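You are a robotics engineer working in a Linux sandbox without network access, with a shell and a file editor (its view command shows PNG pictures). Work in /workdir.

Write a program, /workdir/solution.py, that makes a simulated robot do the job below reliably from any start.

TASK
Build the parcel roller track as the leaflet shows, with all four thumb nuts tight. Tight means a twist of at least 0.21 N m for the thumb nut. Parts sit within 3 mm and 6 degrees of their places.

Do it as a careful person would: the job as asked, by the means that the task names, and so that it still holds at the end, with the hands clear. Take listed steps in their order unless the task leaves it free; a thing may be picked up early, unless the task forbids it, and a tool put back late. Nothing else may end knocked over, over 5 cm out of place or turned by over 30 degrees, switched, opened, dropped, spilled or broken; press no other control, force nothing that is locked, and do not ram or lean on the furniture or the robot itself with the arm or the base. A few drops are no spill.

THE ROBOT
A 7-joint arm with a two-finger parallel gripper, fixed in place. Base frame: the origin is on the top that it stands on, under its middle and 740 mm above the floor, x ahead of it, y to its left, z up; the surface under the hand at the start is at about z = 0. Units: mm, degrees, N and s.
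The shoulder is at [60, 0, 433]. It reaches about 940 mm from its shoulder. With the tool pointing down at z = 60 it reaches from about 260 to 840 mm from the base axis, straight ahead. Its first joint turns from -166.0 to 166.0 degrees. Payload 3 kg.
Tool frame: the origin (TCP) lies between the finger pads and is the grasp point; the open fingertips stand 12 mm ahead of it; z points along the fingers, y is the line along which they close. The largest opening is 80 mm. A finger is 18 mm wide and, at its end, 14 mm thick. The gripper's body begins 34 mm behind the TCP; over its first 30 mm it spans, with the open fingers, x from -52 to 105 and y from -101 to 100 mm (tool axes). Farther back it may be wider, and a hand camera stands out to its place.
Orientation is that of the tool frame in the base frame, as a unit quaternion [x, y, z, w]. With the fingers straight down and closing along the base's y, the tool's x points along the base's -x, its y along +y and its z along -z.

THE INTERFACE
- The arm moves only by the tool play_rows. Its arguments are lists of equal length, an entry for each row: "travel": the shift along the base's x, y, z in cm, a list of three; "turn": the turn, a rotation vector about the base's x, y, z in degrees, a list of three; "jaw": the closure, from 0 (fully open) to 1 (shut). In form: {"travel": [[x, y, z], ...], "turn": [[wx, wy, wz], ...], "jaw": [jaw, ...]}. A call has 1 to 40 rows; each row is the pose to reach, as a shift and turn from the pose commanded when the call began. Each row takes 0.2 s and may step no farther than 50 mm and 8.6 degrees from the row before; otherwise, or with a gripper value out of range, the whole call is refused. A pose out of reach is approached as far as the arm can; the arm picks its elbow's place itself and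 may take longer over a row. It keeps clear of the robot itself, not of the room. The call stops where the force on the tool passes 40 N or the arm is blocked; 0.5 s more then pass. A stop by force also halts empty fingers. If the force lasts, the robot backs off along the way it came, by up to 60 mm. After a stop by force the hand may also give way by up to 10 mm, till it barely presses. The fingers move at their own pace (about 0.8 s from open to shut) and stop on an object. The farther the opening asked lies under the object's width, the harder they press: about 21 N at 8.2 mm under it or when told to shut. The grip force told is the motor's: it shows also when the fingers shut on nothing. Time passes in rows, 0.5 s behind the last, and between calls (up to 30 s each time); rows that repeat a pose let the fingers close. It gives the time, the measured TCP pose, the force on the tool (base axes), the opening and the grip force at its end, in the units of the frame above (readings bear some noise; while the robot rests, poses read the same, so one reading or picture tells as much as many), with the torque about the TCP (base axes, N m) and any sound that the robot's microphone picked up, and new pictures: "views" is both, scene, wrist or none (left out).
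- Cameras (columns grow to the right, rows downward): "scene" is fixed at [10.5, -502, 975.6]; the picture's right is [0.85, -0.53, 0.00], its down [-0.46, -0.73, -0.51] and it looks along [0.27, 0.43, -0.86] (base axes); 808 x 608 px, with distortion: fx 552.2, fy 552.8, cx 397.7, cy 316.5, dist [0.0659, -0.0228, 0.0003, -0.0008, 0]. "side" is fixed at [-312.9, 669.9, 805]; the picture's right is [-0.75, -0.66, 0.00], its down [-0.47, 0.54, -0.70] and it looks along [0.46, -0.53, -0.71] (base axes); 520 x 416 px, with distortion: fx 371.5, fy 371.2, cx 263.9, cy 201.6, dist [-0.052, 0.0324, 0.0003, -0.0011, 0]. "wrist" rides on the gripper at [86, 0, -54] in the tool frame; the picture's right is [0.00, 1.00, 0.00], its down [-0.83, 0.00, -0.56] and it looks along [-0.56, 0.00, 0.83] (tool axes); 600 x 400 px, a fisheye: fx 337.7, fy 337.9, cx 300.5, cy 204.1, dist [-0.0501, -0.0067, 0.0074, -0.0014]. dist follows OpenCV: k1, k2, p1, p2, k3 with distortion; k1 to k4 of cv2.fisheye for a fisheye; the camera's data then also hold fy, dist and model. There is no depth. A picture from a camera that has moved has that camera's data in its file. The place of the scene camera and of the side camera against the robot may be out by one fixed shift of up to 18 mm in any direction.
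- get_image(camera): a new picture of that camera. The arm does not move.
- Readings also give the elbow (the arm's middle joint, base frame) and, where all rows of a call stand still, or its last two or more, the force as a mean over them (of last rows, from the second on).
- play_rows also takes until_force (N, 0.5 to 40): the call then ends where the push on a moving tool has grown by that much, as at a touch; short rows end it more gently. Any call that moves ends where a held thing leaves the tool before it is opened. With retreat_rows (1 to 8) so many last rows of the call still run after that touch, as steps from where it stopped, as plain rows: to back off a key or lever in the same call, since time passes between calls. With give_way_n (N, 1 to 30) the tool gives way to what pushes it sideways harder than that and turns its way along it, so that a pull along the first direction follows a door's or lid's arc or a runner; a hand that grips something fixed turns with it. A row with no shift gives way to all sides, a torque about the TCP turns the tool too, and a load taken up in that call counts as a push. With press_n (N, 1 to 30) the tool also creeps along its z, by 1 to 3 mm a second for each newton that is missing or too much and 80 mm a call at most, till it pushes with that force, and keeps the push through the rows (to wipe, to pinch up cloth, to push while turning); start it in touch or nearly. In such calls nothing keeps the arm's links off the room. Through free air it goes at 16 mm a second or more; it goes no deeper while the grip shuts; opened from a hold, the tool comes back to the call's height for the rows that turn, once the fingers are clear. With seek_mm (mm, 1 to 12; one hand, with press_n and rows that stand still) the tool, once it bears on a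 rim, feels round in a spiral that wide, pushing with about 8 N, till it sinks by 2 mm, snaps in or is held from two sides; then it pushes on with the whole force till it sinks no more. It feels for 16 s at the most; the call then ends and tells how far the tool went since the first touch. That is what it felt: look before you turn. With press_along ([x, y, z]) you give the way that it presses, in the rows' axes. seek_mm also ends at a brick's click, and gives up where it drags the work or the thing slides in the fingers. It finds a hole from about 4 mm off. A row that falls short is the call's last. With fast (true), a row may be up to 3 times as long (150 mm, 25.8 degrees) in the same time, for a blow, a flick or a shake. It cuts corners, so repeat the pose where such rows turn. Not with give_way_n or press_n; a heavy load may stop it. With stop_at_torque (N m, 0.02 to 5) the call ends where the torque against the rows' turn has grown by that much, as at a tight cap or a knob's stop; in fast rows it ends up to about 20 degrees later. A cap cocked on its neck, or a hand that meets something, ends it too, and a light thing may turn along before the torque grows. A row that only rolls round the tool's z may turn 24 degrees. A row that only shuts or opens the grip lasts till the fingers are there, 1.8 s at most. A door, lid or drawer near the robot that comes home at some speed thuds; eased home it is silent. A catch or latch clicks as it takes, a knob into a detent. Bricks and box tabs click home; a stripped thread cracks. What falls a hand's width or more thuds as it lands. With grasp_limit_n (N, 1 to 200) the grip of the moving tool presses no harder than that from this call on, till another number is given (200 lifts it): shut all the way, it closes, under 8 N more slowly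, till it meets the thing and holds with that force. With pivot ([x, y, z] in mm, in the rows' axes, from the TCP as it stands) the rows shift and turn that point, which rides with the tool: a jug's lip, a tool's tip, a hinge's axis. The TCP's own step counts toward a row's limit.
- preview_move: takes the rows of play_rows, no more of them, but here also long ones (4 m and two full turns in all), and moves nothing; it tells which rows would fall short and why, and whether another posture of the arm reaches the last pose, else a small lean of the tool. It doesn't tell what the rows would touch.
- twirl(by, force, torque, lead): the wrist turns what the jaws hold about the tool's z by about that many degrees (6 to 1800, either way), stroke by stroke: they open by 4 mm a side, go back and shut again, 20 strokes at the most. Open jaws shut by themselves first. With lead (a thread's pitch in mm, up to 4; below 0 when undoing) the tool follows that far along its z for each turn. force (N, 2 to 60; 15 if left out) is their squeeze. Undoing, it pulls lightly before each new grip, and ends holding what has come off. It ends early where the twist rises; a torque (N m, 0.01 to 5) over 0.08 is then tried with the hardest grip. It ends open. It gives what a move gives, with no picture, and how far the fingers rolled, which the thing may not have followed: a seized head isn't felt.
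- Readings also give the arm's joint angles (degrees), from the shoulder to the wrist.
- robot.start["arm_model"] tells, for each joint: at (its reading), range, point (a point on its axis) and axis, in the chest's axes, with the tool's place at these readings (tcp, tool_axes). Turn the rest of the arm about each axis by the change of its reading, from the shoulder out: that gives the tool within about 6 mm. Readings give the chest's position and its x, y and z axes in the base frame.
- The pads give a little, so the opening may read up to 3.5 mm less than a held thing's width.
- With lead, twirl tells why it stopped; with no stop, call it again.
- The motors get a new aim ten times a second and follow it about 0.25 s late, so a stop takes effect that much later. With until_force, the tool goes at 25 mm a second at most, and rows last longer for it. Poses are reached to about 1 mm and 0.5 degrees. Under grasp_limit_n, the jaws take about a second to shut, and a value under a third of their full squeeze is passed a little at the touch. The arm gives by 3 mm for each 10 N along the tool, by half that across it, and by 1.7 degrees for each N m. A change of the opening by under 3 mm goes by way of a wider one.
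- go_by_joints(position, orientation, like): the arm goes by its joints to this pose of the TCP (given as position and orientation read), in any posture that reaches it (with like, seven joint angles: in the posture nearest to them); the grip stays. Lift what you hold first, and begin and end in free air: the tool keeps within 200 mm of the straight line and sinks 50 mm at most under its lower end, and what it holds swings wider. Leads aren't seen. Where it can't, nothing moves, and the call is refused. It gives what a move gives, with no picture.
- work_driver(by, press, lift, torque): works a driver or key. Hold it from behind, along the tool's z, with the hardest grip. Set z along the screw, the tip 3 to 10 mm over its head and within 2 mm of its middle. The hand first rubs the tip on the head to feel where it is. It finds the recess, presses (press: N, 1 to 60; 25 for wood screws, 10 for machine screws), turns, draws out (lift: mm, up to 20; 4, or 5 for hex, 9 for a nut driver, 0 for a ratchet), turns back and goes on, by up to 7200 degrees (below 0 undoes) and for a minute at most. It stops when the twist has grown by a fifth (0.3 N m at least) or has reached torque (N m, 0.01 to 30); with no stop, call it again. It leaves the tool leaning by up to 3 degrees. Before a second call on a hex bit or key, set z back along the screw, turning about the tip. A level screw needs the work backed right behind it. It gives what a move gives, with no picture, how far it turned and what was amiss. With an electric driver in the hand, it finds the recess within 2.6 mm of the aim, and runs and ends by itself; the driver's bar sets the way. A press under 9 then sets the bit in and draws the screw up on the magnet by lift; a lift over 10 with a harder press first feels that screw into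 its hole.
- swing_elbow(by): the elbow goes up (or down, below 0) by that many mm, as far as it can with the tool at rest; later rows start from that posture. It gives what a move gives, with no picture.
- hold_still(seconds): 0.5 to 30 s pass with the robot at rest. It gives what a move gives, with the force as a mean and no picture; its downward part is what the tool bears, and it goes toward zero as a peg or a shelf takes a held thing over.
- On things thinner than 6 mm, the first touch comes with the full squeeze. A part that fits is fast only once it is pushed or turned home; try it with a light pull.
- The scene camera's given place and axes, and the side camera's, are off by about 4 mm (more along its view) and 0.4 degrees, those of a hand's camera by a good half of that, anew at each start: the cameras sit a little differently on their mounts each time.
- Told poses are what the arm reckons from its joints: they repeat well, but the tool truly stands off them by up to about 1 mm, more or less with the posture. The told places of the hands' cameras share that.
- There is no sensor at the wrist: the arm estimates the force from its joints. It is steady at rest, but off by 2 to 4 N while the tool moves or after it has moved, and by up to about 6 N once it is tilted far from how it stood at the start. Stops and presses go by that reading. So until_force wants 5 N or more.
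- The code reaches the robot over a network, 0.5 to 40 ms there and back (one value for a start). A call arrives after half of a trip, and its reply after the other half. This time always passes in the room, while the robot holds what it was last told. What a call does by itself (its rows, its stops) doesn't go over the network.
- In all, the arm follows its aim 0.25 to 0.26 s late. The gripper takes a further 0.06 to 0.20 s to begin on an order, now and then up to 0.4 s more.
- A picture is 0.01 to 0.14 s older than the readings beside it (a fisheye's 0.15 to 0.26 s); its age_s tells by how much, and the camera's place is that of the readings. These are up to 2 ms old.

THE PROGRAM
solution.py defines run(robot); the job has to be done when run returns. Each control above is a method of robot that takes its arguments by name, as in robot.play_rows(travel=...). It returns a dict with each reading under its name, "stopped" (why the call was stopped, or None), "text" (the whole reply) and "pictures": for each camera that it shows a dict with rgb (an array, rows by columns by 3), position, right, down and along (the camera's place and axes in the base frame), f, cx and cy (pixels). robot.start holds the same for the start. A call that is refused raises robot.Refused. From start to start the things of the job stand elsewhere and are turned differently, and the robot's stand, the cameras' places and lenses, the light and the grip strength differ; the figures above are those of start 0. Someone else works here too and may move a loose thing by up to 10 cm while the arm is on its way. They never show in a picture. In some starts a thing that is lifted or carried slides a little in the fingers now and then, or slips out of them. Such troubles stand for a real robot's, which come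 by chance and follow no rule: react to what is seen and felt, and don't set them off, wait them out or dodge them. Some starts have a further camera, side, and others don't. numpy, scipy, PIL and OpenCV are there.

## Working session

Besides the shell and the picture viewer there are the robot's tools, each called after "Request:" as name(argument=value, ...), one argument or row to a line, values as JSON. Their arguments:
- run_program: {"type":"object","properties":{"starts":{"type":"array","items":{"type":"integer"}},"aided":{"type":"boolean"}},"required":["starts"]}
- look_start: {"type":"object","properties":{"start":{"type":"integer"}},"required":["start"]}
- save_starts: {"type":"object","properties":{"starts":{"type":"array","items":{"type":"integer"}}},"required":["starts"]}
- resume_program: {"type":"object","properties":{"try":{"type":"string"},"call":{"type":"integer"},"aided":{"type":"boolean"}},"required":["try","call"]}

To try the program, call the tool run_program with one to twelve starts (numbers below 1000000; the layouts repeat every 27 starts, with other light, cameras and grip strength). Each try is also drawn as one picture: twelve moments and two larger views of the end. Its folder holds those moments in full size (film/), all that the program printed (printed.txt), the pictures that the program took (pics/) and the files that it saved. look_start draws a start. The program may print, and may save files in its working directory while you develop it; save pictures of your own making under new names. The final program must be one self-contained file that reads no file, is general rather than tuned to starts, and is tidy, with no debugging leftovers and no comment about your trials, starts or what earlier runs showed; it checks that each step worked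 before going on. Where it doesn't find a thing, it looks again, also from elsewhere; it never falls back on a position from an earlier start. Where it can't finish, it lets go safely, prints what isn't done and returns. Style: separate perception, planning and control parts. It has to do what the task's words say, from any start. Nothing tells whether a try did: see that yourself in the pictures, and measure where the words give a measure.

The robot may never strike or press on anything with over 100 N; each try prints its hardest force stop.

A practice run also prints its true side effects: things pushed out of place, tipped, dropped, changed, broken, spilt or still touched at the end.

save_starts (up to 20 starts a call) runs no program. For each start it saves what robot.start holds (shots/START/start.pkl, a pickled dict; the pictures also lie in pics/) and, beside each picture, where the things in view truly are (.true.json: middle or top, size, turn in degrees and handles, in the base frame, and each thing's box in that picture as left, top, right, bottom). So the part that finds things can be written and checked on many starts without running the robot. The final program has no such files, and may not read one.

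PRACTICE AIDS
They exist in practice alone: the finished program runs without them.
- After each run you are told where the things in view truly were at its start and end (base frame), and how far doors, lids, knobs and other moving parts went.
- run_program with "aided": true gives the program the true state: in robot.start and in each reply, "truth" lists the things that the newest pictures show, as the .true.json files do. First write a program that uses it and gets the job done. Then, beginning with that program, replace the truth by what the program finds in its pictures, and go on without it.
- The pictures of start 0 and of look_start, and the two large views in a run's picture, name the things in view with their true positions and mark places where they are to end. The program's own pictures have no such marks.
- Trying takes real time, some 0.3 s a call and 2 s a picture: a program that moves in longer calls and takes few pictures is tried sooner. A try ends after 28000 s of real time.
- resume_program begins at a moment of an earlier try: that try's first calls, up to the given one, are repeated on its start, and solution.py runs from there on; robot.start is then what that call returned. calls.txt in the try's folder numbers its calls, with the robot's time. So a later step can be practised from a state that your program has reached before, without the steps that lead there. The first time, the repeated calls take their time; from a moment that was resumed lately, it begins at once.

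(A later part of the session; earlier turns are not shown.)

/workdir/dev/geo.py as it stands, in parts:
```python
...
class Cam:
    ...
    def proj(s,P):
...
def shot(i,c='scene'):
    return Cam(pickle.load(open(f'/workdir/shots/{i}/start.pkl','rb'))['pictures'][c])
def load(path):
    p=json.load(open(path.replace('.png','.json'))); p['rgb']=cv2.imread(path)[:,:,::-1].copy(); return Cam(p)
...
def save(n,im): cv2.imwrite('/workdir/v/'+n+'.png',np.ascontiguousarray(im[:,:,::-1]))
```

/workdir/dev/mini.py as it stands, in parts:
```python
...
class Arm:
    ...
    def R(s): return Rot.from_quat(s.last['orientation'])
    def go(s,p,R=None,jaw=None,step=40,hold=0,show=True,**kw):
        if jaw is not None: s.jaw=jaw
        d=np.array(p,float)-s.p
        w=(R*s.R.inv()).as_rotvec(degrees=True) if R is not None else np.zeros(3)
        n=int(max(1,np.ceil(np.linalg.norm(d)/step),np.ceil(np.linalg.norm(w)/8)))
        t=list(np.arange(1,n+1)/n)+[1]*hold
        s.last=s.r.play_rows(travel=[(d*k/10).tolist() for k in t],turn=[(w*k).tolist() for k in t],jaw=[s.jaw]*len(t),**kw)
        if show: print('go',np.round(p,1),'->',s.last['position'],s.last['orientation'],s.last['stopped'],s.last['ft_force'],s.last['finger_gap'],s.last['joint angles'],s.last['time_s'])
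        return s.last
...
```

View /workdir/v/a.png

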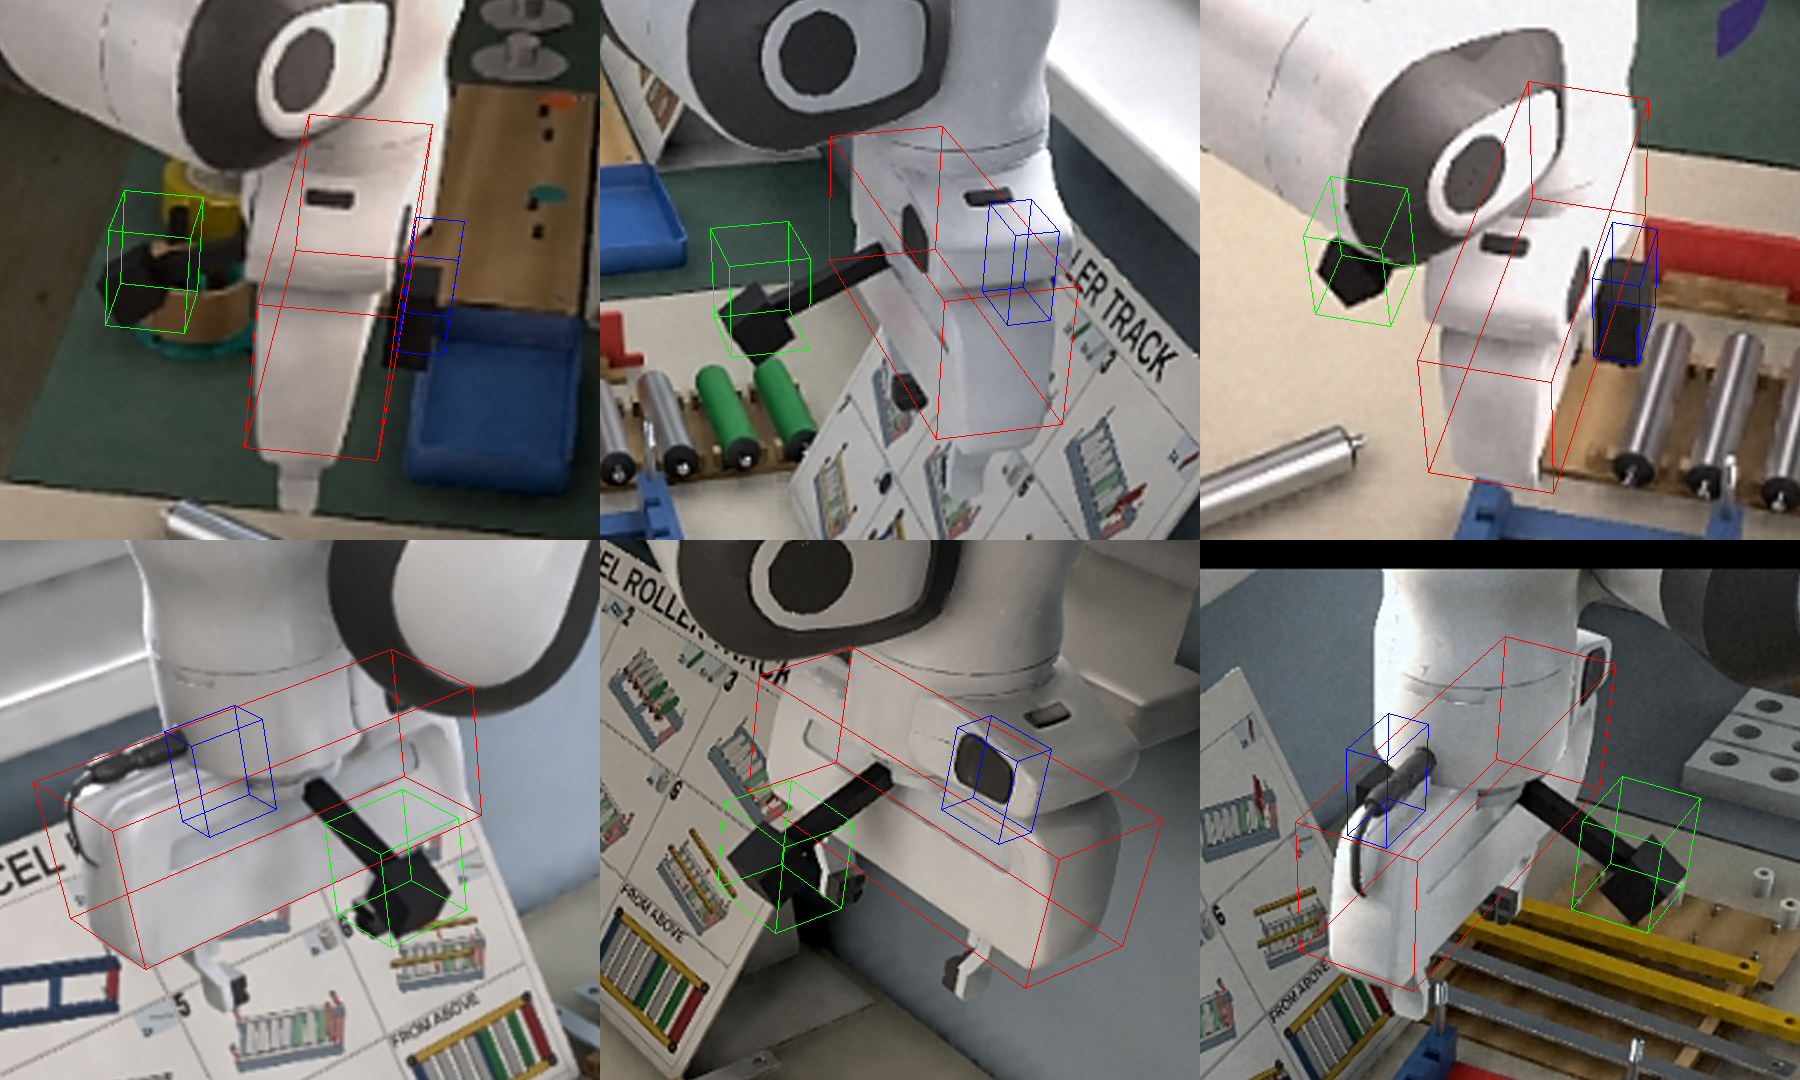

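```bash
mkdir -p /workdir/dev/src; cd /workdir/dev; cat > src/00_head.py <<'E'
"""Builds the parcel roller track: rollers, end stop, keeper bars, spacers, guide rails, nuts.

The file has five parts: geometry, the parts' models, perception, planning and control.
Lengths are in mm, angles in degrees, and poses are 4 x 4 matrices in the robot's base frame.
"""
import itertools
from dataclasses import dataclass, field

import cv2
import numpy as np
from scipy import ndimage
from scipy.spatial.transform import Rotation


class Trouble(Exception):
    """A step did not work out; the message says why."""


E
cat > src/10_geometry.py <<'E'
# ======================================================================================
# Geometry
# ======================================================================================

def pose(at=(0, 0, 0), yaw=0.0, pitch=0.0, roll=0.0):
    matrix = np.eye(4)
    matrix[:3, :3] = Rotation.from_euler("ZYX", [yaw, pitch, roll], degrees=True).as_matrix()
    matrix[:3, 3] = at
    return matrix


def twist(vector):
    """The pose of a shift (first three numbers) and a rotation vector (last three)."""
    matrix = np.eye(4)
    matrix[:3, :3] = cv2.Rodrigues(np.radians(np.asarray(vector[3:], float)))[0]
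    matrix[:3, 3] = vector[:3]
    return matrix


def rotation_vector(matrix):
    return Rotation.from_matrix(matrix[:3, :3]).as_rotvec(degrees=True)


def inverse(matrix):
    return np.linalg.inv(matrix)


def apply(matrix, points):
    return np.asarray(points, float) @ matrix[:3, :3].T + matrix[:3, 3]


def shifted(matrix, by):
    moved = matrix.copy()
    moved[:3, 3] += by
    return moved


def raised(matrix, height):
    return shifted(matrix, (0, 0, height))


def heading(vector):
    return float(np.degrees(np.arctan2(vector[1], vector[0])))


def wrapped(angle, period=360.0):
    return (angle + period / 2) % period - period / 2


def length(vectors):
    return np.linalg.norm(vectors, axis=-1)


def unit(vectors):
    return vectors / np.maximum(length(vectors), 1e-9)[..., None]


def apart(first, second):
    """The horizontal distance of two poses."""
    return float(length(first[:2, 3] - second[:2, 3]))


def line_samples(start, end, step):
    """Points along a straight edge, and the edge's direction at each of them."""
    count = max(1, int(length(end - start) / step))
    share = (np.arange(count)[:, None] + 0.5) / count
    return start + share * (end - start), np.tile(unit(end - start), (count, 1))


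def slab_span(start, direction, half):
    """The stretch of the rays start + t * direction that lies within +-half."""
    direction = np.where(np.abs(direction) < 1e-9, 1e-9, direction)
    first, second = (-half - start) / direction, (half - start) / direction
    return np.minimum(first, second), np.maximum(first, second)


class Solid:
    """A convex body; subclasses describe it in its own axes."""

    def __init__(self, frame, half):
        self.frame, self.half = frame, np.asarray(half, float)
        self.to_local = inverse(frame)

    def moved(self, matrix):
        return type(self)(matrix @ self.frame, self.half)

    def grown(self, by):
        return type(self)(self.frame, self.half + by)

    def distance(self, points):
        excess = self.excess(apply(self.to_local, points))
        return length(np.maximum(excess, 0)) + np.minimum(excess.max(axis=-1), 0)

    def hides(self, eye, points):
        """Which of the points lie behind the body as seen from the eye."""
        start = apply(self.to_local, eye)
        direction = apply(self.to_local, points) - start
        enter, leave = self.span(start, direction)
        return np.minimum(leave, 1.0) - np.maximum(enter, 0.0) > 0.3 / length(direction)

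    def edges(self, eye, step):
        """Points and directions on the edges that face the eye."""
        pieces = self.local_edges(apply(self.to_local, eye), step)
        if not pieces:
            return np.zeros((0, 3)), np.zeros((0, 3))
        points, directions = (np.vstack(column) for column in zip(*pieces))
        return apply(self.frame, points), directions @ self.frame[:3, :3].T


class Box(Solid):
    @classmethod
    def spanning(cls, x, y, z):
        limits = np.array([x, y, z], float)
        return cls(pose(limits.mean(axis=1)), np.ptp(limits, axis=1) / 2)

    def excess(self, points):
        return np.abs(points) - self.half

    def span(self, start, direction):
        enter, leave = slab_span(start, direction, self.half)
        return enter.max(axis=-1), leave.min(axis=-1)

    def local_edges(self, eye, step):
        pieces = []
        for axis, signs in itertools.product(range(3), itertools.product((-1, 1), repeat=2)):
            across = [other for other in range(3) if other != axis]
            if (eye[across] * signs > self.half[across]).any():
                start, end = -self.half, self.half.copy()
                start[across] = end[across] = self.half[across] * signs
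                pieces.append(line_samples(start, end, step))
        return pieces


class Rod(Solid):
    """A cylinder along its z; half holds the radius twice, then half the length."""

    @classmethod
    def upright(cls, radius, z, at=(0, 0)):
        return cls(pose((*at, np.mean(z))), (radius, radius, np.ptp(z) / 2))

    @classmethod
    def along_x(cls, radius, x):
        return cls(pose((np.mean(x), 0, 0), pitch=90), (radius, radius, np.ptp(x) / 2))

    def excess(self, points):
        return np.stack([length(points[..., :2]) - self.half[0],
                         np.abs(points[..., 2]) - self.half[2]], axis=-1)

    def span(self, start, direction):
        square = np.maximum((direction[..., :2] ** 2).sum(axis=-1), 1e-9)
        middle = -(direction[..., :2] @ start[:2]) / square
        spread = middle ** 2 - (start[:2] @ start[:2] - self.half[0] ** 2) / square
        spread = np.sqrt(np.maximum(spread, 0))
        enter, leave = slab_span(start[2], direction[..., 2], self.half[2])
        return np.maximum(enter, middle - spread), np.minimum(leave, middle + spread)

    def rim(self, side, step):
        count = max(12, int(2 * np.pi * self.half[0] / step))
        angle = np.arange(count) * 2 * np.pi / count
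        cos, sin = np.cos(angle), np.sin(angle)
        return (np.c_[cos, sin, np.full(count, side)] * self.half,
                np.c_[-sin, cos, np.zeros(count)])

    def local_edges(self, eye, step):
        radius, pieces = self.half[0], []
        for side in (-1, 1):
            points, directions = self.rim(side, step)
            seen = (eye[2] * side > self.half[2]) | (points[:, :2] @ eye[:2] > radius ** 2)
            pieces.append((points[seen], directions[seen]))
            if length(eye[:2]) > 1.5 * radius:
                angle = np.arctan2(eye[1], eye[0]) + side * np.arccos(radius / length(eye[:2]))
                foot = np.array([np.cos(angle), np.sin(angle), -1]) * self.half
                pieces.append(line_samples(foot, foot * (1, 1, -1), step))
        return pieces


class Bore(Rod):
    """A through hole: it shows its near rim and neither hides nor blocks anything."""

    def distance(self, points):
        return np.full(np.shape(points)[:-1], np.inf)

    def hides(self, eye, points):
        return np.zeros(len(points), bool)

    def local_edges(self, eye, step):
        return [self.rim(np.sign(eye[2]), step)] if abs(eye[2]) > self.half[2] else []


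def placed(solids, matrix):
    return [solid.moved(matrix) for solid in solids]


def hidden(solids, eye, points):
    mask = np.zeros(len(points), bool)
    for solid in solids:
        mask |= solid.hides(eye, points)
    return mask


def gap(solids, centres, radii):
    """The least distance of spheres (last but one axis) from the solids."""
    least = np.full(np.shape(centres)[:-2], np.inf)
    for solid in solids:
        least = np.minimum(least, (solid.distance(centres) - radii).min(axis=-1))
    return least


E
cat > src/50_kinematics.py <<'E'
# ======================================================================================
# Planning: the arm's postures and paths
# ======================================================================================

SHOULDER = np.array([60.0, 0.0, 433.0])
LINKS = ((0, 0, 0), (0, 0, -90), (0, 316, 90), (82.5, 0, 90), (-82.5, 384, -90), (0, 0, 90),
         (88, 0, 90))
JOINT_SIGN = np.array([1, 1, 1, -1, 1, -1, 1])
JOINT_ZERO = np.array([0, 0, 0, 0, 0, 180, 0])
JOINT_RANGE = np.array([[-164, 164], [-99, 99], [-164, 164], [6, 174], [-164, 164], [-33, 179],
                        [-209, 119]])
WRIST_TO_TOOL = pose((0, 0, 207), yaw=180)


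def sphere_row(start, end, radius, count):
    return np.c_[np.linspace(start, end, count), np.full(count, radius)]


LINK_SPHERES = (
    (2, sphere_row((0, 0, -200), (0, 0, -70), 64, 3)),
    (3, sphere_row((0, 0, -55), (0, 0, 55), 64, 3)),
    (4, sphere_row((0, 0, -300), (0, 0, -220), 62, 2)),
    (4, sphere_row((0, 65, -170), (0, 85, -60), 38, 3)),
    (4, sphere_row((0, 75, 0), (0, 0, 0), 55, 2)),
    (6, sphere_row((0, 0, -35), (0, 0, 70), 50, 4)),
    (6, sphere_row((20, 35, 84), (45, 45, 84), 28, 2)),
)
HAND_SPHERES = np.vstack([
    sphere_row((0, -82, -53), (0, 82, -53), 22, 9),
    sphere_row((0, -76, -78), (0, 76, -78), 30, 5),
    [(90, 0, -60, 22), (60, 0, -80, 14), (-40, 0, -56, 18), (-40, 0, -76, 18)],
])
OWN_BASE = [
    Box.spanning((-200, 155), (-150, 175), (0, 102)),
    Rod.upright(78, (100, 300), SHOULDER[:2]),
    Rod.upright(66, (300, 433), SHOULDER[:2]),
    Box.spanning((-95, 60), (-95, 95), (100, 225)),
    Box.spanning((-220, -110), (-200, 200), (100, 1500)),
]


def link_frames(joints):
    """The frames of the seven links and the tool, for postures along the first axis."""
    angles = np.radians(np.atleast_2d(joints) * JOINT_SIGN + JOINT_ZERO)
    frame, frames = pose(SHOULDER), []
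    for (offset, rise, tilt), angle in zip(LINKS, angles.T):
        turn = np.tile(pose((0, 0, rise)), (len(angle), 1, 1))
        turn[:, 0, 0] = turn[:, 1, 1] = np.cos(angle)
        turn[:, 1, 0], turn[:, 0, 1] = np.sin(angle), -np.sin(angle)
        frame = frame @ pose((offset, 0, 0), roll=tilt) @ turn
        frames.append(frame)
    return frames + [frame @ WRIST_TO_TOOL]


def postures(tool, margin=3.0):
    """The joint angles that reach a tool pose, sampled along the arm's free self-motion."""
    def dot(first, second):
        return (first * second).sum(axis=-1)

    last = tool @ inverse(WRIST_TO_TOOL)
    q7 = np.radians(np.arange(JOINT_RANGE[6, 0], JOINT_RANGE[6, 1], 1.5))
    q7, branch = np.tile(q7, 2), np.repeat([-1, 1], len(q7))
    x6 = np.outer(np.cos(q7), last[:3, 0]) - np.outer(np.sin(q7), last[:3, 1])
    y6 = np.tile(-last[:3, 2], (len(q7), 1))
    z6 = np.cross(x6, y6)
    reach = last[:3, 3] - LINKS[6][0] * x6 - SHOULDER
    span, offset = length(reach), LINKS[3][0]
    upper, fore = np.hypot(LINKS[2][1], offset), np.hypot(LINKS[4][1], offset)
    upper_kink, fore_kink = np.arctan2(offset, LINKS[2][1]), np.arctan2(offset, LINKS[4][1])
    with np.errstate(invalid="ignore"):
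        at_elbow = np.arccos((upper ** 2 + fore ** 2 - span ** 2) / (2 * upper * fore))
        at_wrist = np.arccos((fore ** 2 + span ** 2 - upper ** 2) / (2 * fore * span))
        q4 = at_elbow - np.pi - upper_kink - fore_kink
        along = np.cos(at_wrist - fore_kink) * span
        q6 = (np.arctan2(dot(reach, x6), dot(reach, y6))
              + branch * np.arccos(along / np.hypot(dot(reach, x6), dot(reach, y6))))
        z5 = np.sin(q6)[:, None] * x6 + np.cos(q6)[:, None] * y6
        x5 = np.cos(q6)[:, None] * x6 - np.sin(q6)[:, None] * y6
        x4 = unit(reach - along[:, None] * z5) * np.sign(at_wrist - fore_kink)[:, None]
        z4 = np.cross(x4, z5)
        q5 = np.arctan2(-dot(x5, z4), dot(x5, x4))
        z3 = np.sin(q4)[:, None] * x4 + np.cos(q4)[:, None] * z5
        x3 = np.cos(q4)[:, None] * x4 - np.sin(q4)[:, None] * z5
        found = []
        for side in (1, -1):
            q1 = np.arctan2(side * z3[:, 1], side * z3[:, 0])
            z2 = np.c_[-np.sin(q1), np.cos(q1), np.zeros(len(q1))]
            q3 = np.arctan2(dot(x3, z2), dot(x3, np.cross(z2, z3)))
            found.append(np.c_[q1, side * np.arccos(z3[:, 2]), q3, q4, q5, q6, q7])
        joints = (np.degrees(np.vstack(found)) - JOINT_ZERO) * JOINT_SIGN
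        middle = JOINT_RANGE.mean(axis=1)
        joints = middle + wrapped(joints - middle)
        return joints[limit_room(joints) >= margin]


def limit_room(joints):
    """How far the postures are from their nearest joint limit."""
    return np.minimum(joints - JOINT_RANGE[:, 0], JOINT_RANGE[:, 1] - joints).min(axis=-1)


def carried(frames, spheres):
    return np.einsum("nij,sj->nsi", frames[:, :3, :3], spheres[:, :3]) + frames[:, None, :3, 3]


def arm_spheres(frames, hand=HAND_SPHERES):
    """Centres and radii of spheres that cover the arm from the upper arm to the hand."""
    groups = LINK_SPHERES + ((7, hand),)
    return (np.concatenate([carried(frames[link], spheres) for link, spheres in groups], axis=1),
            np.concatenate([spheres[:, 3] for _, spheres in groups]))


E
cat > lib.py <<'E'
import glob as _g
exec(compile(''.join(open(f).read() for f in sorted(_g.glob('/workdir/dev/src/*.py'))),'/workdir/dev/all.py','exec'))
open('/workdir/dev/all.py','w').write(''.join(open(f).read() for f in sorted(_g.glob('/workdir/dev/src/*.py'))))
np.set_printoptions(precision=2,suppress=True,linewidth=160)
E
python3 - <<'E'
from lib import *
import time,geo,pickle
DOWN=pose(pitch=180)
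T=pose((358.8,424.7,284.5))@DOWN
t=time.time();J=postures(T);print(time.time()-t,len(J))
F=link_frames(J)[-1];print(np.abs(F-T).max())
print(J[np.argsort(np.abs(J[:,2]))[:3]])
ims=[]
for i in (0,4,7,16,19,6):
    s=pickle.load(open(f'../shots/{i}/start.pkl','rb')); c=geo.shot(i); im=c.rgb.copy()
    C,r=arm_spheres(link_frames(s['joint angles']))
    for p,q in zip(C[0],r):
        u=c.proj(p); cv2.circle(im,tuple(u.astype(int)),int(q*c.K[0,0]/((p-c.pos)@c.R[:,2])),(255,0,0),1)
    for b in OWN_BASE:
        P,_=b.edges(c.pos,8); P=P[(P-c.pos)@c.R[:,2]>0.5*length(P-c.pos)]
        for u in c.proj(P): cv2.circle(im,tuple(u.astype(int)),1,(0,255,0),-1)
    ims.append(cv2.resize(im,(606,456),interpolation=cv2.INTER_AREA))
geo.save('a',np.vstack([np.hstack(ims[:3]),np.hstack(ims[3:])]))
E
```

```text
0.0010030269622802734 59
619.9691049111224
[[ 54.8  -84.65   0.21 132.94   0.27 131.71  55.  ]
 [ 55.65 -84.65  -2.2  132.93  -2.93 131.67  53.5 ]
 [ 53.94 -84.65   2.61 132.93   3.48 131.66  56.5 ]]
```

View /workdir/v/a.png

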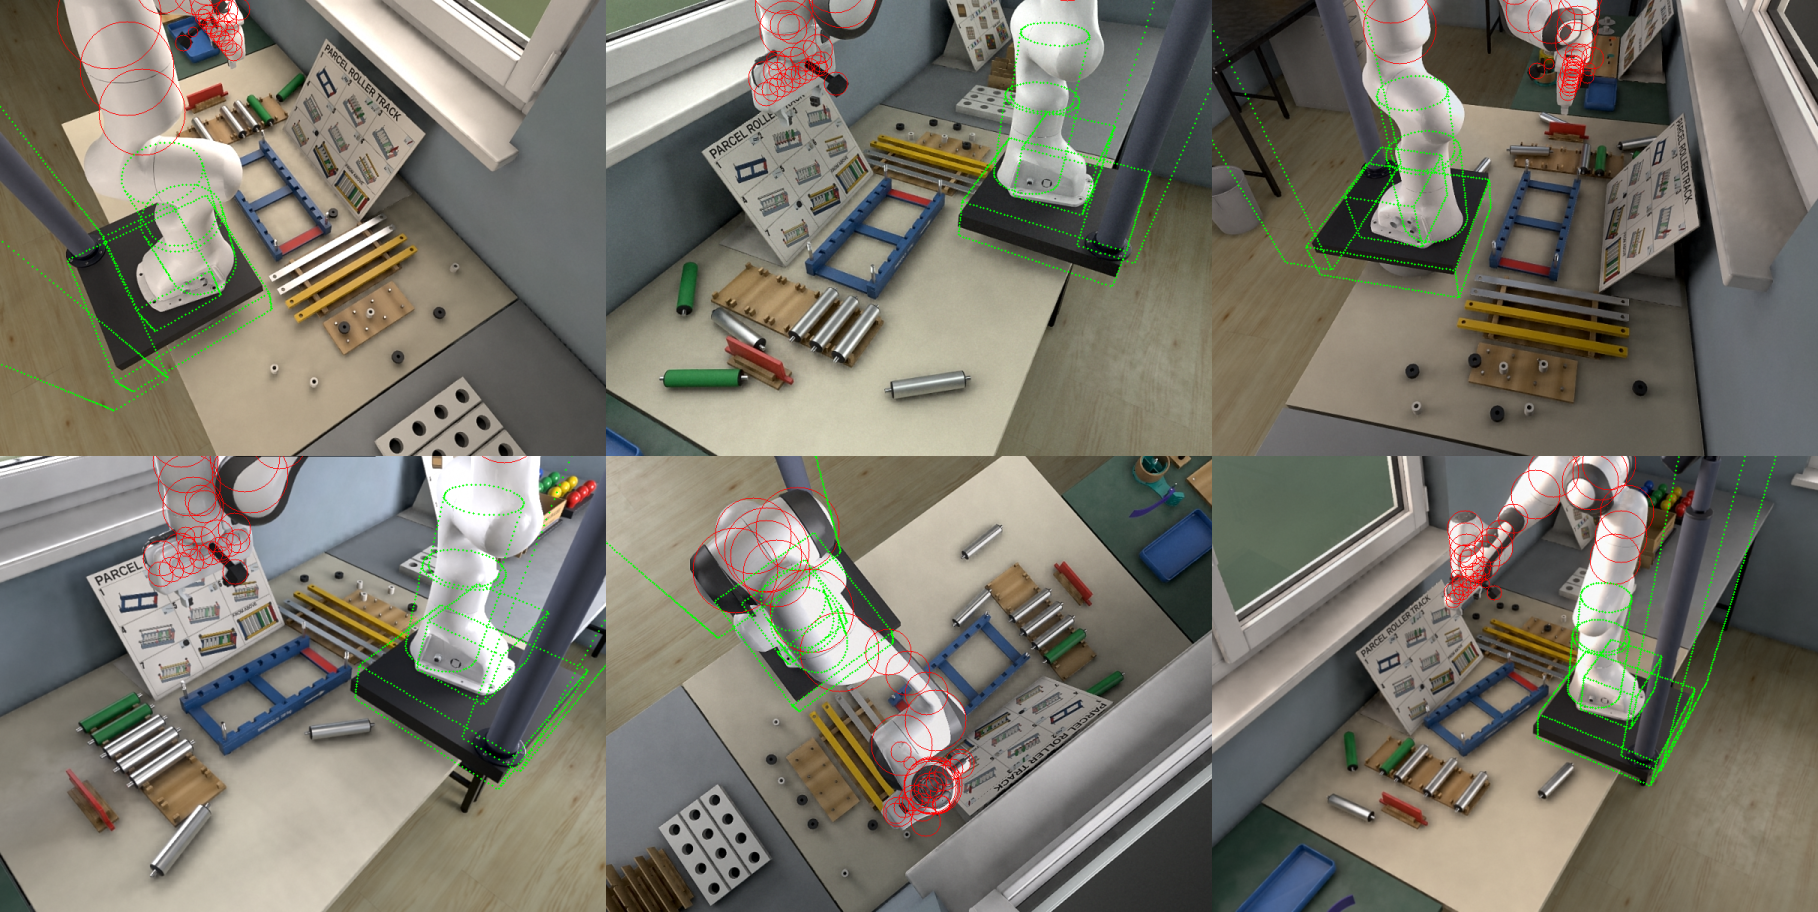

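```bash
cd /workdir/dev; python3 - <<'E'
s=open('src/50_kinematics.py').read()
a=s.index('    span, offset = length(reach)'); b=s.index('        q6 = (np.arctan2')
s=s[:a]+'''    upper, fore, offset = LINKS[2][1], LINKS[4][1], LINKS[3][0]
    bones = np.hypot([upper, fore], offset)
    with np.errstate(invalid="ignore"):
        bend = np.arccos((dot(reach, reach) - bones @ bones) / (2 * bones.prod()))
        q4 = -bend - np.arctan2(offset, [upper, fore]).sum()
        along = fore - offset * np.sin(q4) + upper * np.cos(q4)
'''+s[b:]
s=s.replace("x4 = unit(reach - along[:, None] * z5) * np.sign(at_wrist - fore_kink)[:, None]","x4 = -unit(reach - along[:, None] * z5)")
s=s.replace("Box.spanning((-200, 155), (-150, 175), (0, 102))","Box.spanning((-200, 152), (-130, 178), (0, 102))")
s=s.replace("Box.spanning((-220, -110), (-200, 200), (100, 1500))","Rod.upright(45, (100, 1500), (-155, 130))")
s+='''def own_gap(frames, hand=HAND_SPHERES):
    """How far the wrist and the hand stay from the robot's base, shoulder and upper arm."""
    centres, radii = arm_spheres(frames, hand)
    trunk = np.vstack([sphere_row((0, 0, -60), (0, 0, 60), 64, 3), [(0, -110, 0, 62)]])
    outer, outer_radii = centres[:, 11:], radii[11:]
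    between = length(outer[:, :, None] - carried(frames[1], trunk)[:, None])
    return np.minimum((between - outer_radii[:, None] - trunk[:, 3]).min(axis=(1, 2)),
                      gap(OWN_BASE, outer, outer_radii))


'''
open('src/50_kinematics.py','w').write(s)
E
python3 - <<'E'
from lib import *
DOWN=pose(pitch=180)
T=pose((358.8,424.7,284.5))@DOWN
J=postures(T);F=link_frames(J)[-1];print(np.abs(F-T).max(),len(J),J[np.argsort(np.abs(J[:,2]))[:1]])
for xy in [(216,0),(223,-15),(237,-37),(174,146),(213,42),(260,0)]:
  for z in (52,88,125):
    out=[]
    for yaw in range(-180,180,30):
        J=postures(pose((*xy,z),yaw)@DOWN)
        if len(J)==0: out.append('   ----  '); continue
        F=link_frames(J); g=own_gap(F); eh=F[3][:,2,3]
        sc=np.minimum(g,15)+np.minimum(limit_room(J),8)+eh*0.03
        k=sc.argmax(); out.append('%4d/%3d '%(g[k],eh[k]))
    print(xy,z,''.join(out))
E
```

```text
6.252776074688882e-13 110 [[ 54.     7.57   0.87 132.94  -0.18  39.49  55.  ]]
(216, 0) 52    6/648  -10/648  -19/648  -28/648  -19/648  -12/648  -33/648  -11/648  -19/648  -28/648  -18/648    1/648 
(216, 0) 88   13/686  -10/686  -10/686  -28/686  -10/686   -9/686  -33/686   -9/686  -10/686  -28/686  -10/686   23/686 
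(216, 0) 125   13/717  -10/717  -10/717  -28/717  -10/717   -9/717  -33/717   -9/717  -10/717  -28/717  -10/717   26/717 
(223, -15) 52   13/649   -4/649  -18/649  -19/649  -18/649  -12/649  -25/649  -12/649  -18/649  -19/649  -18/649    8/649 
(223, -15) 88   15/685   -4/685   -8/685  -19/685    2/685   -9/685  -25/685    4/685   -8/685  -19/685    2/685   27/685 
(223, -15) 125   15/717   -4/717   -8/717  -19/717    2/717   -9/717  -25/717    4/717   -8/717  -19/717    2/717   32/717 
(237, -37) 52   26/650   11/650   -7/650  -17/650   -7/650   -9/650  -12/650   -9/650   -7/650  -17/650   -7/650   22/650 
(237, -37) 88   26/684   11/684    3/684    0/684   19/684    0/684   -5/684   24/684    3/684    0/684   19/684   36/684 
(237, -37) 125   26/717   11/717    3/717    0/717   26/717    0/717   -5/717   28/717    3/717    0/717   26/717   47/717 
(174, 146) 52  -12/650  -17/650  -18/650  -18/650  -18/650  -18/650  -11/650  -17/650  -18/650  -19/650  -18/650  -19/650 
(174, 146) 88   22/684   17/684   16/684   16/684   10/684    2/684   22/684    7/684   -3/684   17/684   10/684    2/684 
(174, 146) 125   25/717   52/717   33/717   16/717   10/717    2/717   25/717    7/717   -3/717   27/717   10/717    2/717 
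(213, 42) 52    3/649   -1/649  -18/649  -20/649  -20/649  -12/649  -24/649  -24/649  -19/649  -20/648  -20/648   -1/649 
(213, 42) 88   24/686    2/686  -10/686  -20/686  -20/686    9/686  -24/686  -24/686   10/686  -20/686  -20/686    9/686 
(213, 42) 125   24/717    2/717  -10/717  -20/717  -20/717    9/717  -24/717  -24/717   10/717  -20/717  -20/717    9/717 
(260, 0) 52   50/649   33/649   15/649    4/649   15/649    9/649   -1/649    9/649   15/649    4/649   15/649   45/649 
(260, 0) 88   55/683   33/683   31/683   15/683   31/683   30/683    9/683   30/683   31/683   15/683   31/683   55/683 
(260, 0) 125   53/717   33/717   31/717   15/717   31/717   30/716    9/717   30/717   31/717   15/717   31/717   53/717 
```

```bash
cd /workdir/dev; python3 - <<'E'
from lib import *
import geo,pickle
ims=[]
for i in range(0,40):
    s=pickle.load(open(f'../shots/{i}/start.pkl','rb')); c=geo.shot(i,'wrist')
    T=np.eye(4);T[:3,:3]=Rotation.from_quat(s['orientation']).as_matrix();T[:3,3]=s['position']
    C=np.eye(4);C[:3,:3]=c.R;C[:3,3]=c.pos; M=inverse(T)@C
    if i<10 or i in(27,28): print(i,M[:3,3],M[:3,2]*100,M[:3,0]*100,c.K[0,0],c.K[:2,2],c.dist*100,c.rgb.mean((0,1)).round())
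    if i<12:
        Y,Z=np.meshgrid(np.arange(-70,70,0.16),np.arange(16,-20,-0.16))
        uv=c.proj(apply(T,np.stack([np.full(Y.shape,9.),Y,Z],-1))).astype(np.float32)
        im=cv2.remap(c.rgb,uv[...,0],uv[...,1],cv2.INTER_CUBIC)
        for y in (-40,40): im[::4,int((y+70)/0.16)]=(255,0,0)
        im[int(4/0.16),::4]=(255,0,0)
        ims.append(im)
geo.save('a',np.vstack([np.hstack(ims[r*2:r*2+2]) for r in range(6)]))
E
```

```text
0 [ 86.3  -0.1 -55.5] [-56.24   0.04  82.68] [  0.15 100.     0.06] 337.7 [300.5 204.1] [-5.01 -0.67  0.74 -0.14] [138. 136. 127.]
1 [ 85.2   -0.43 -55.5 ] [-56.27  -0.03  82.67] [  0.01 100.     0.05] 337.7 [300.5 204.1] [-5.01 -0.67  0.74 -0.14] [94. 98. 99.]
2 [ 85.    -0.16 -55.3 ] [-56.3    0.03  82.64] [ -0.01 100.    -0.04] 337.7 [300.5 204.1] [-5.01 -0.67  0.74 -0.14] [108. 105.  96.]
3 [ 84.9    0.03 -55.3 ] [-56.19  -0.2   82.72] [  0.03 100.     0.27] 337.7 [300.5 204.1] [-5.01 -0.67  0.74 -0.14] [106. 107. 105.]
4 [ 86.01   0.47 -55.23] [-56.42  -0.09  82.57] [  0.   100.     0.11] 337.7 [300.5 204.1] [-5.01 -0.67  0.74 -0.14] [133. 131. 124.]
5 [ 85.9    0.19 -55.2 ] [-56.36   0.24  82.61] [  0.17 100.    -0.17] 337.7 [300.5 204.1] [-5.01 -0.67  0.74 -0.14] [127. 117. 109.]
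6 [ 84.9   -0.23 -55.6 ] [-56.16   0.04  82.74] [ -0.03 100.    -0.07] 337.7 [300.5 204.1] [-5.01 -0.67  0.74 -0.14] [106. 101.  93.]
7 [ 85.62   0.66 -54.96] [-56.33  -0.01  82.63] [ -0.1  100.    -0.06] 337.7 [300.5 204.1] [-5.01 -0.67  0.74 -0.14] [110.  97.  84.]
8 [ 85.01  -0.1  -55.23] [-56.3    0.05  82.65] [ -0.04 100.    -0.09] 337.7 [300.5 204.1] [-5.01 -0.67  0.74 -0.14] [103.  97.  86.]
9 [ 86.11  -0.2  -55.13] [-56.22   0.19  82.7 ] [  0.13 100.    -0.14] 337.7 [300.5 204.1] [-5.01 -0.67  0.74 -0.14] [107. 103.  97.]
27 [ 84.7    0.17 -55.9 ] [-56.02  -0.    82.84] [ -0.01 100.    -0.  ] 337.7 [300.5 204.1] [-5.01 -0.67  0.74 -0.14] [131. 125. 116.]
28 [ 85.21  -0.26 -55.03] [-56.25  -0.29  82.68] [ -0.24 100.     0.19] 337.7 [300.5 204.1] [-5.01 -0.67  0.74 -0.14] [91. 89. 87.]
```

View /workdir/v/a.png

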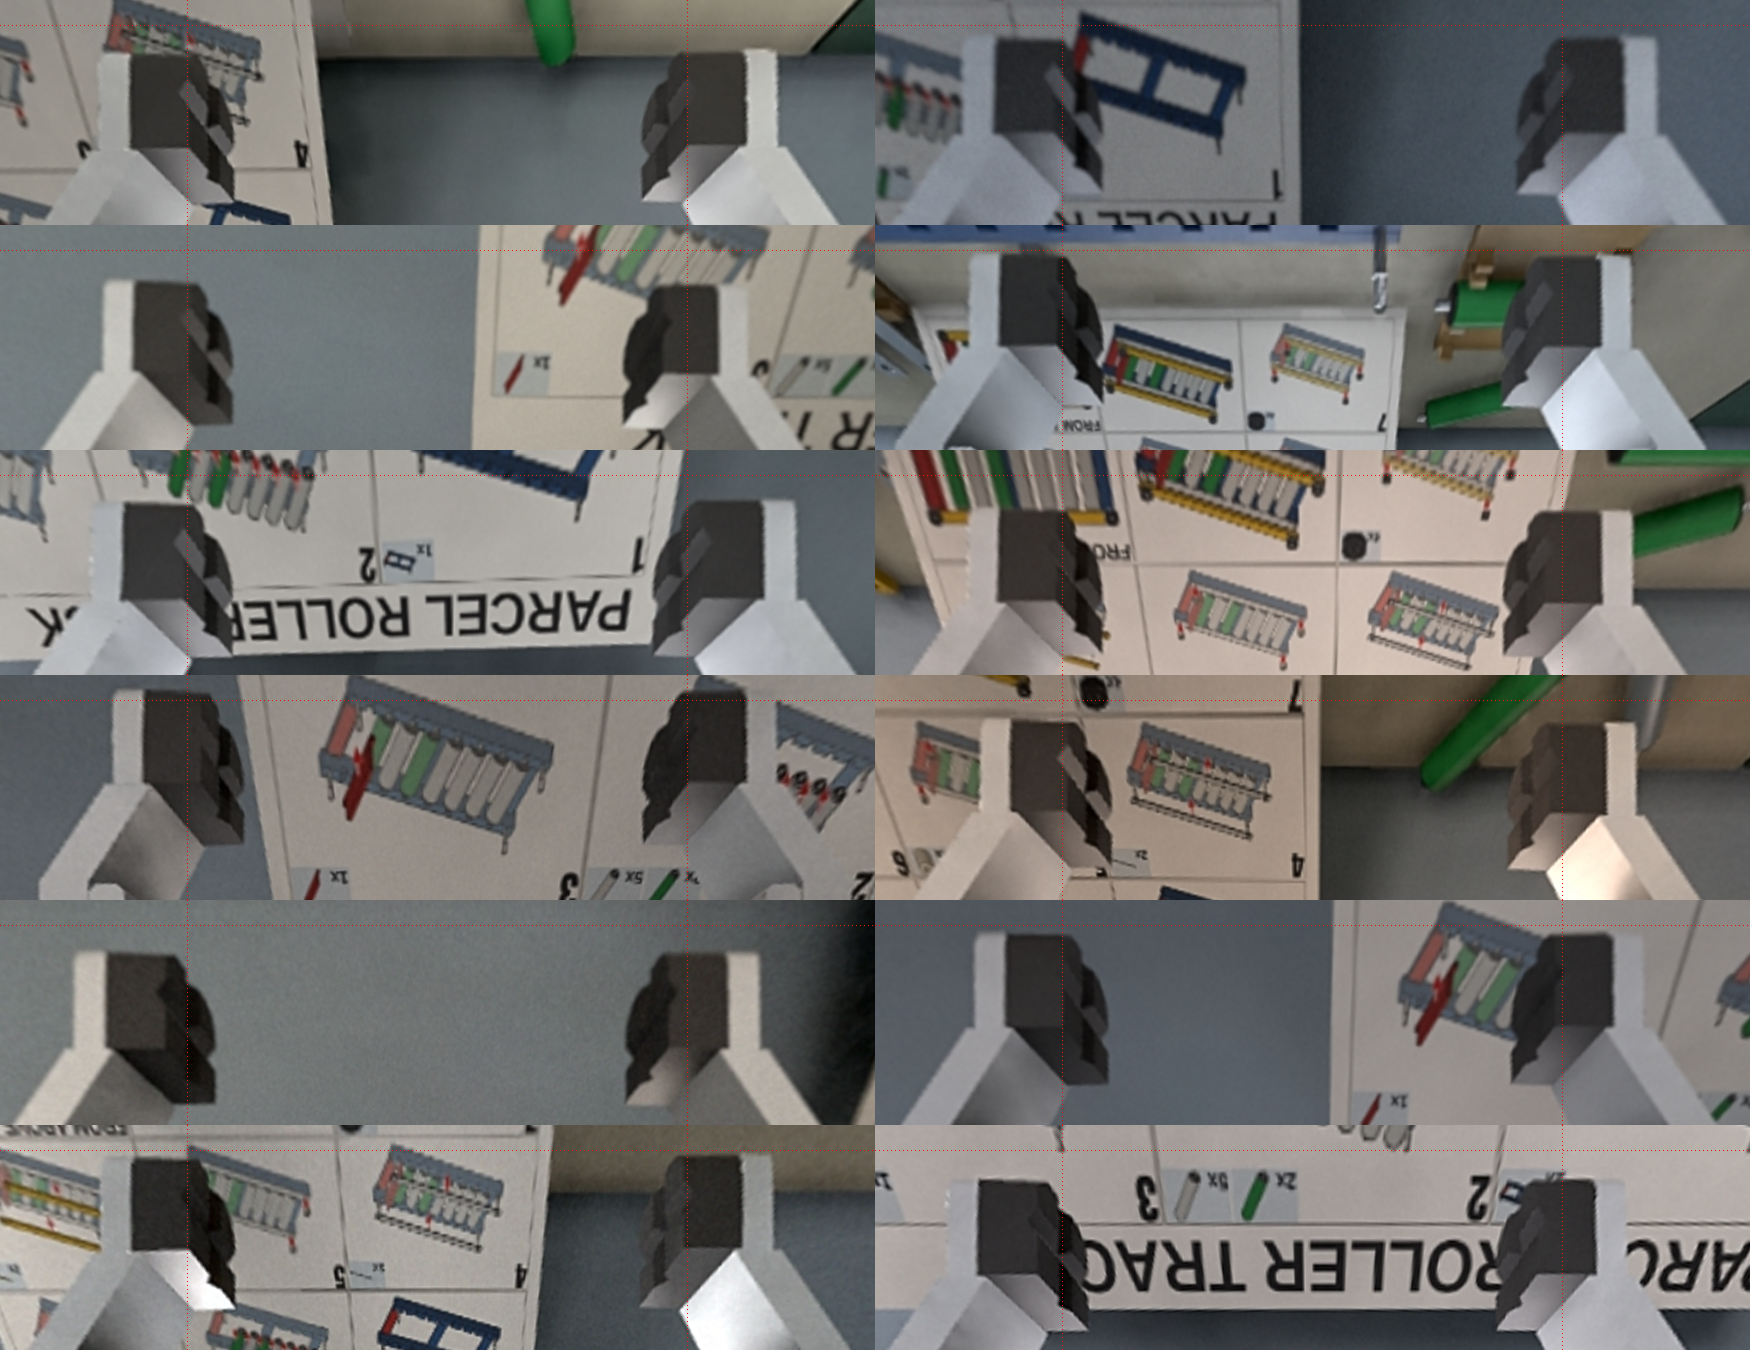

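```bash
cd /workdir/dev; python3 - <<'E'
from lib import *
import geo,re,glob
L=open('../runs/004_start0/printed.txt').readlines()
P=[]
for l in L:
    m=re.findall(r'\[([^\]]*,[^\]]*)\]',l); p,q,f,j=[np.array(eval(x)) for x in m[-4:]]
    T=np.eye(4);T[:3,:3]=Rotation.from_quat(q).as_matrix();T[:3,3]=p; P.append(T)
for f in sorted(glob.glob('../runs/004_start0/pics/*wrist.png'))[1:14]:
    c=geo.load(f); C=np.eye(4);C[:3,:3]=c.R;C[:3,3]=c.pos
    M=min((inverse(T)@C for T in P),key=lambda M:length(M[:3,3]-(86,0,-55)))
    print(f[-13:],M[:3,3],M[:3,2]*100,M[:3,0]*100)
E
```

```text
002_wrist.png [ 86.2   0.3 -56.2] [-56.21   0.06  82.71] [  0.15 100.     0.03]
003_wrist.png [ 86.57   0.34 -55.48] [-56.3    0.2   82.64] [  0.17 100.    -0.13]
005_wrist.png [ 86.85   0.56 -55.58] [-56.13  -0.03  82.76] [  0.06 100.     0.07]
006_wrist.png [ 86.41   0.2  -55.71] [-56.29   0.06  82.66] [  0.19 100.     0.05]
007_wrist.png [ 86.57   0.44 -55.52] [-56.26   0.2   82.67] [  0.16 100.    -0.13]
010_wrist.png [ 85.88  -0.68 -55.88] [-56.12   0.08  82.77] [ -0.  100.   -0.1]
011_wrist.png [ 86.03  -0.78 -55.63] [-56.3    0.08  82.64] [  0.2  100.     0.04]
012_wrist.png [ 86.2   -0.66 -55.38] [-56.28   0.14  82.66] [  0.13 100.    -0.08]
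016_wrist.png [ 85.23   0.86 -55.34] [-56.31  -0.08  82.64] [  0.12 100.     0.18]
017_wrist.png [ 85.69   0.68 -55.39] [-56.39   0.05  82.58] [  0.24 100.     0.1 ]
019_wrist.png [ 85.53   0.53 -55.54] [-56.37   0.13  82.6 ] [  0.16 100.    -0.05]
021_wrist.png [ 84.79  -0.23 -55.67] [-56.18   0.19  82.72] [  0.25 100.    -0.05]
023_wrist.png [ 85.01  -0.37 -55.23] [-56.28   0.03  82.66] [ -0.02 100.    -0.05]
```

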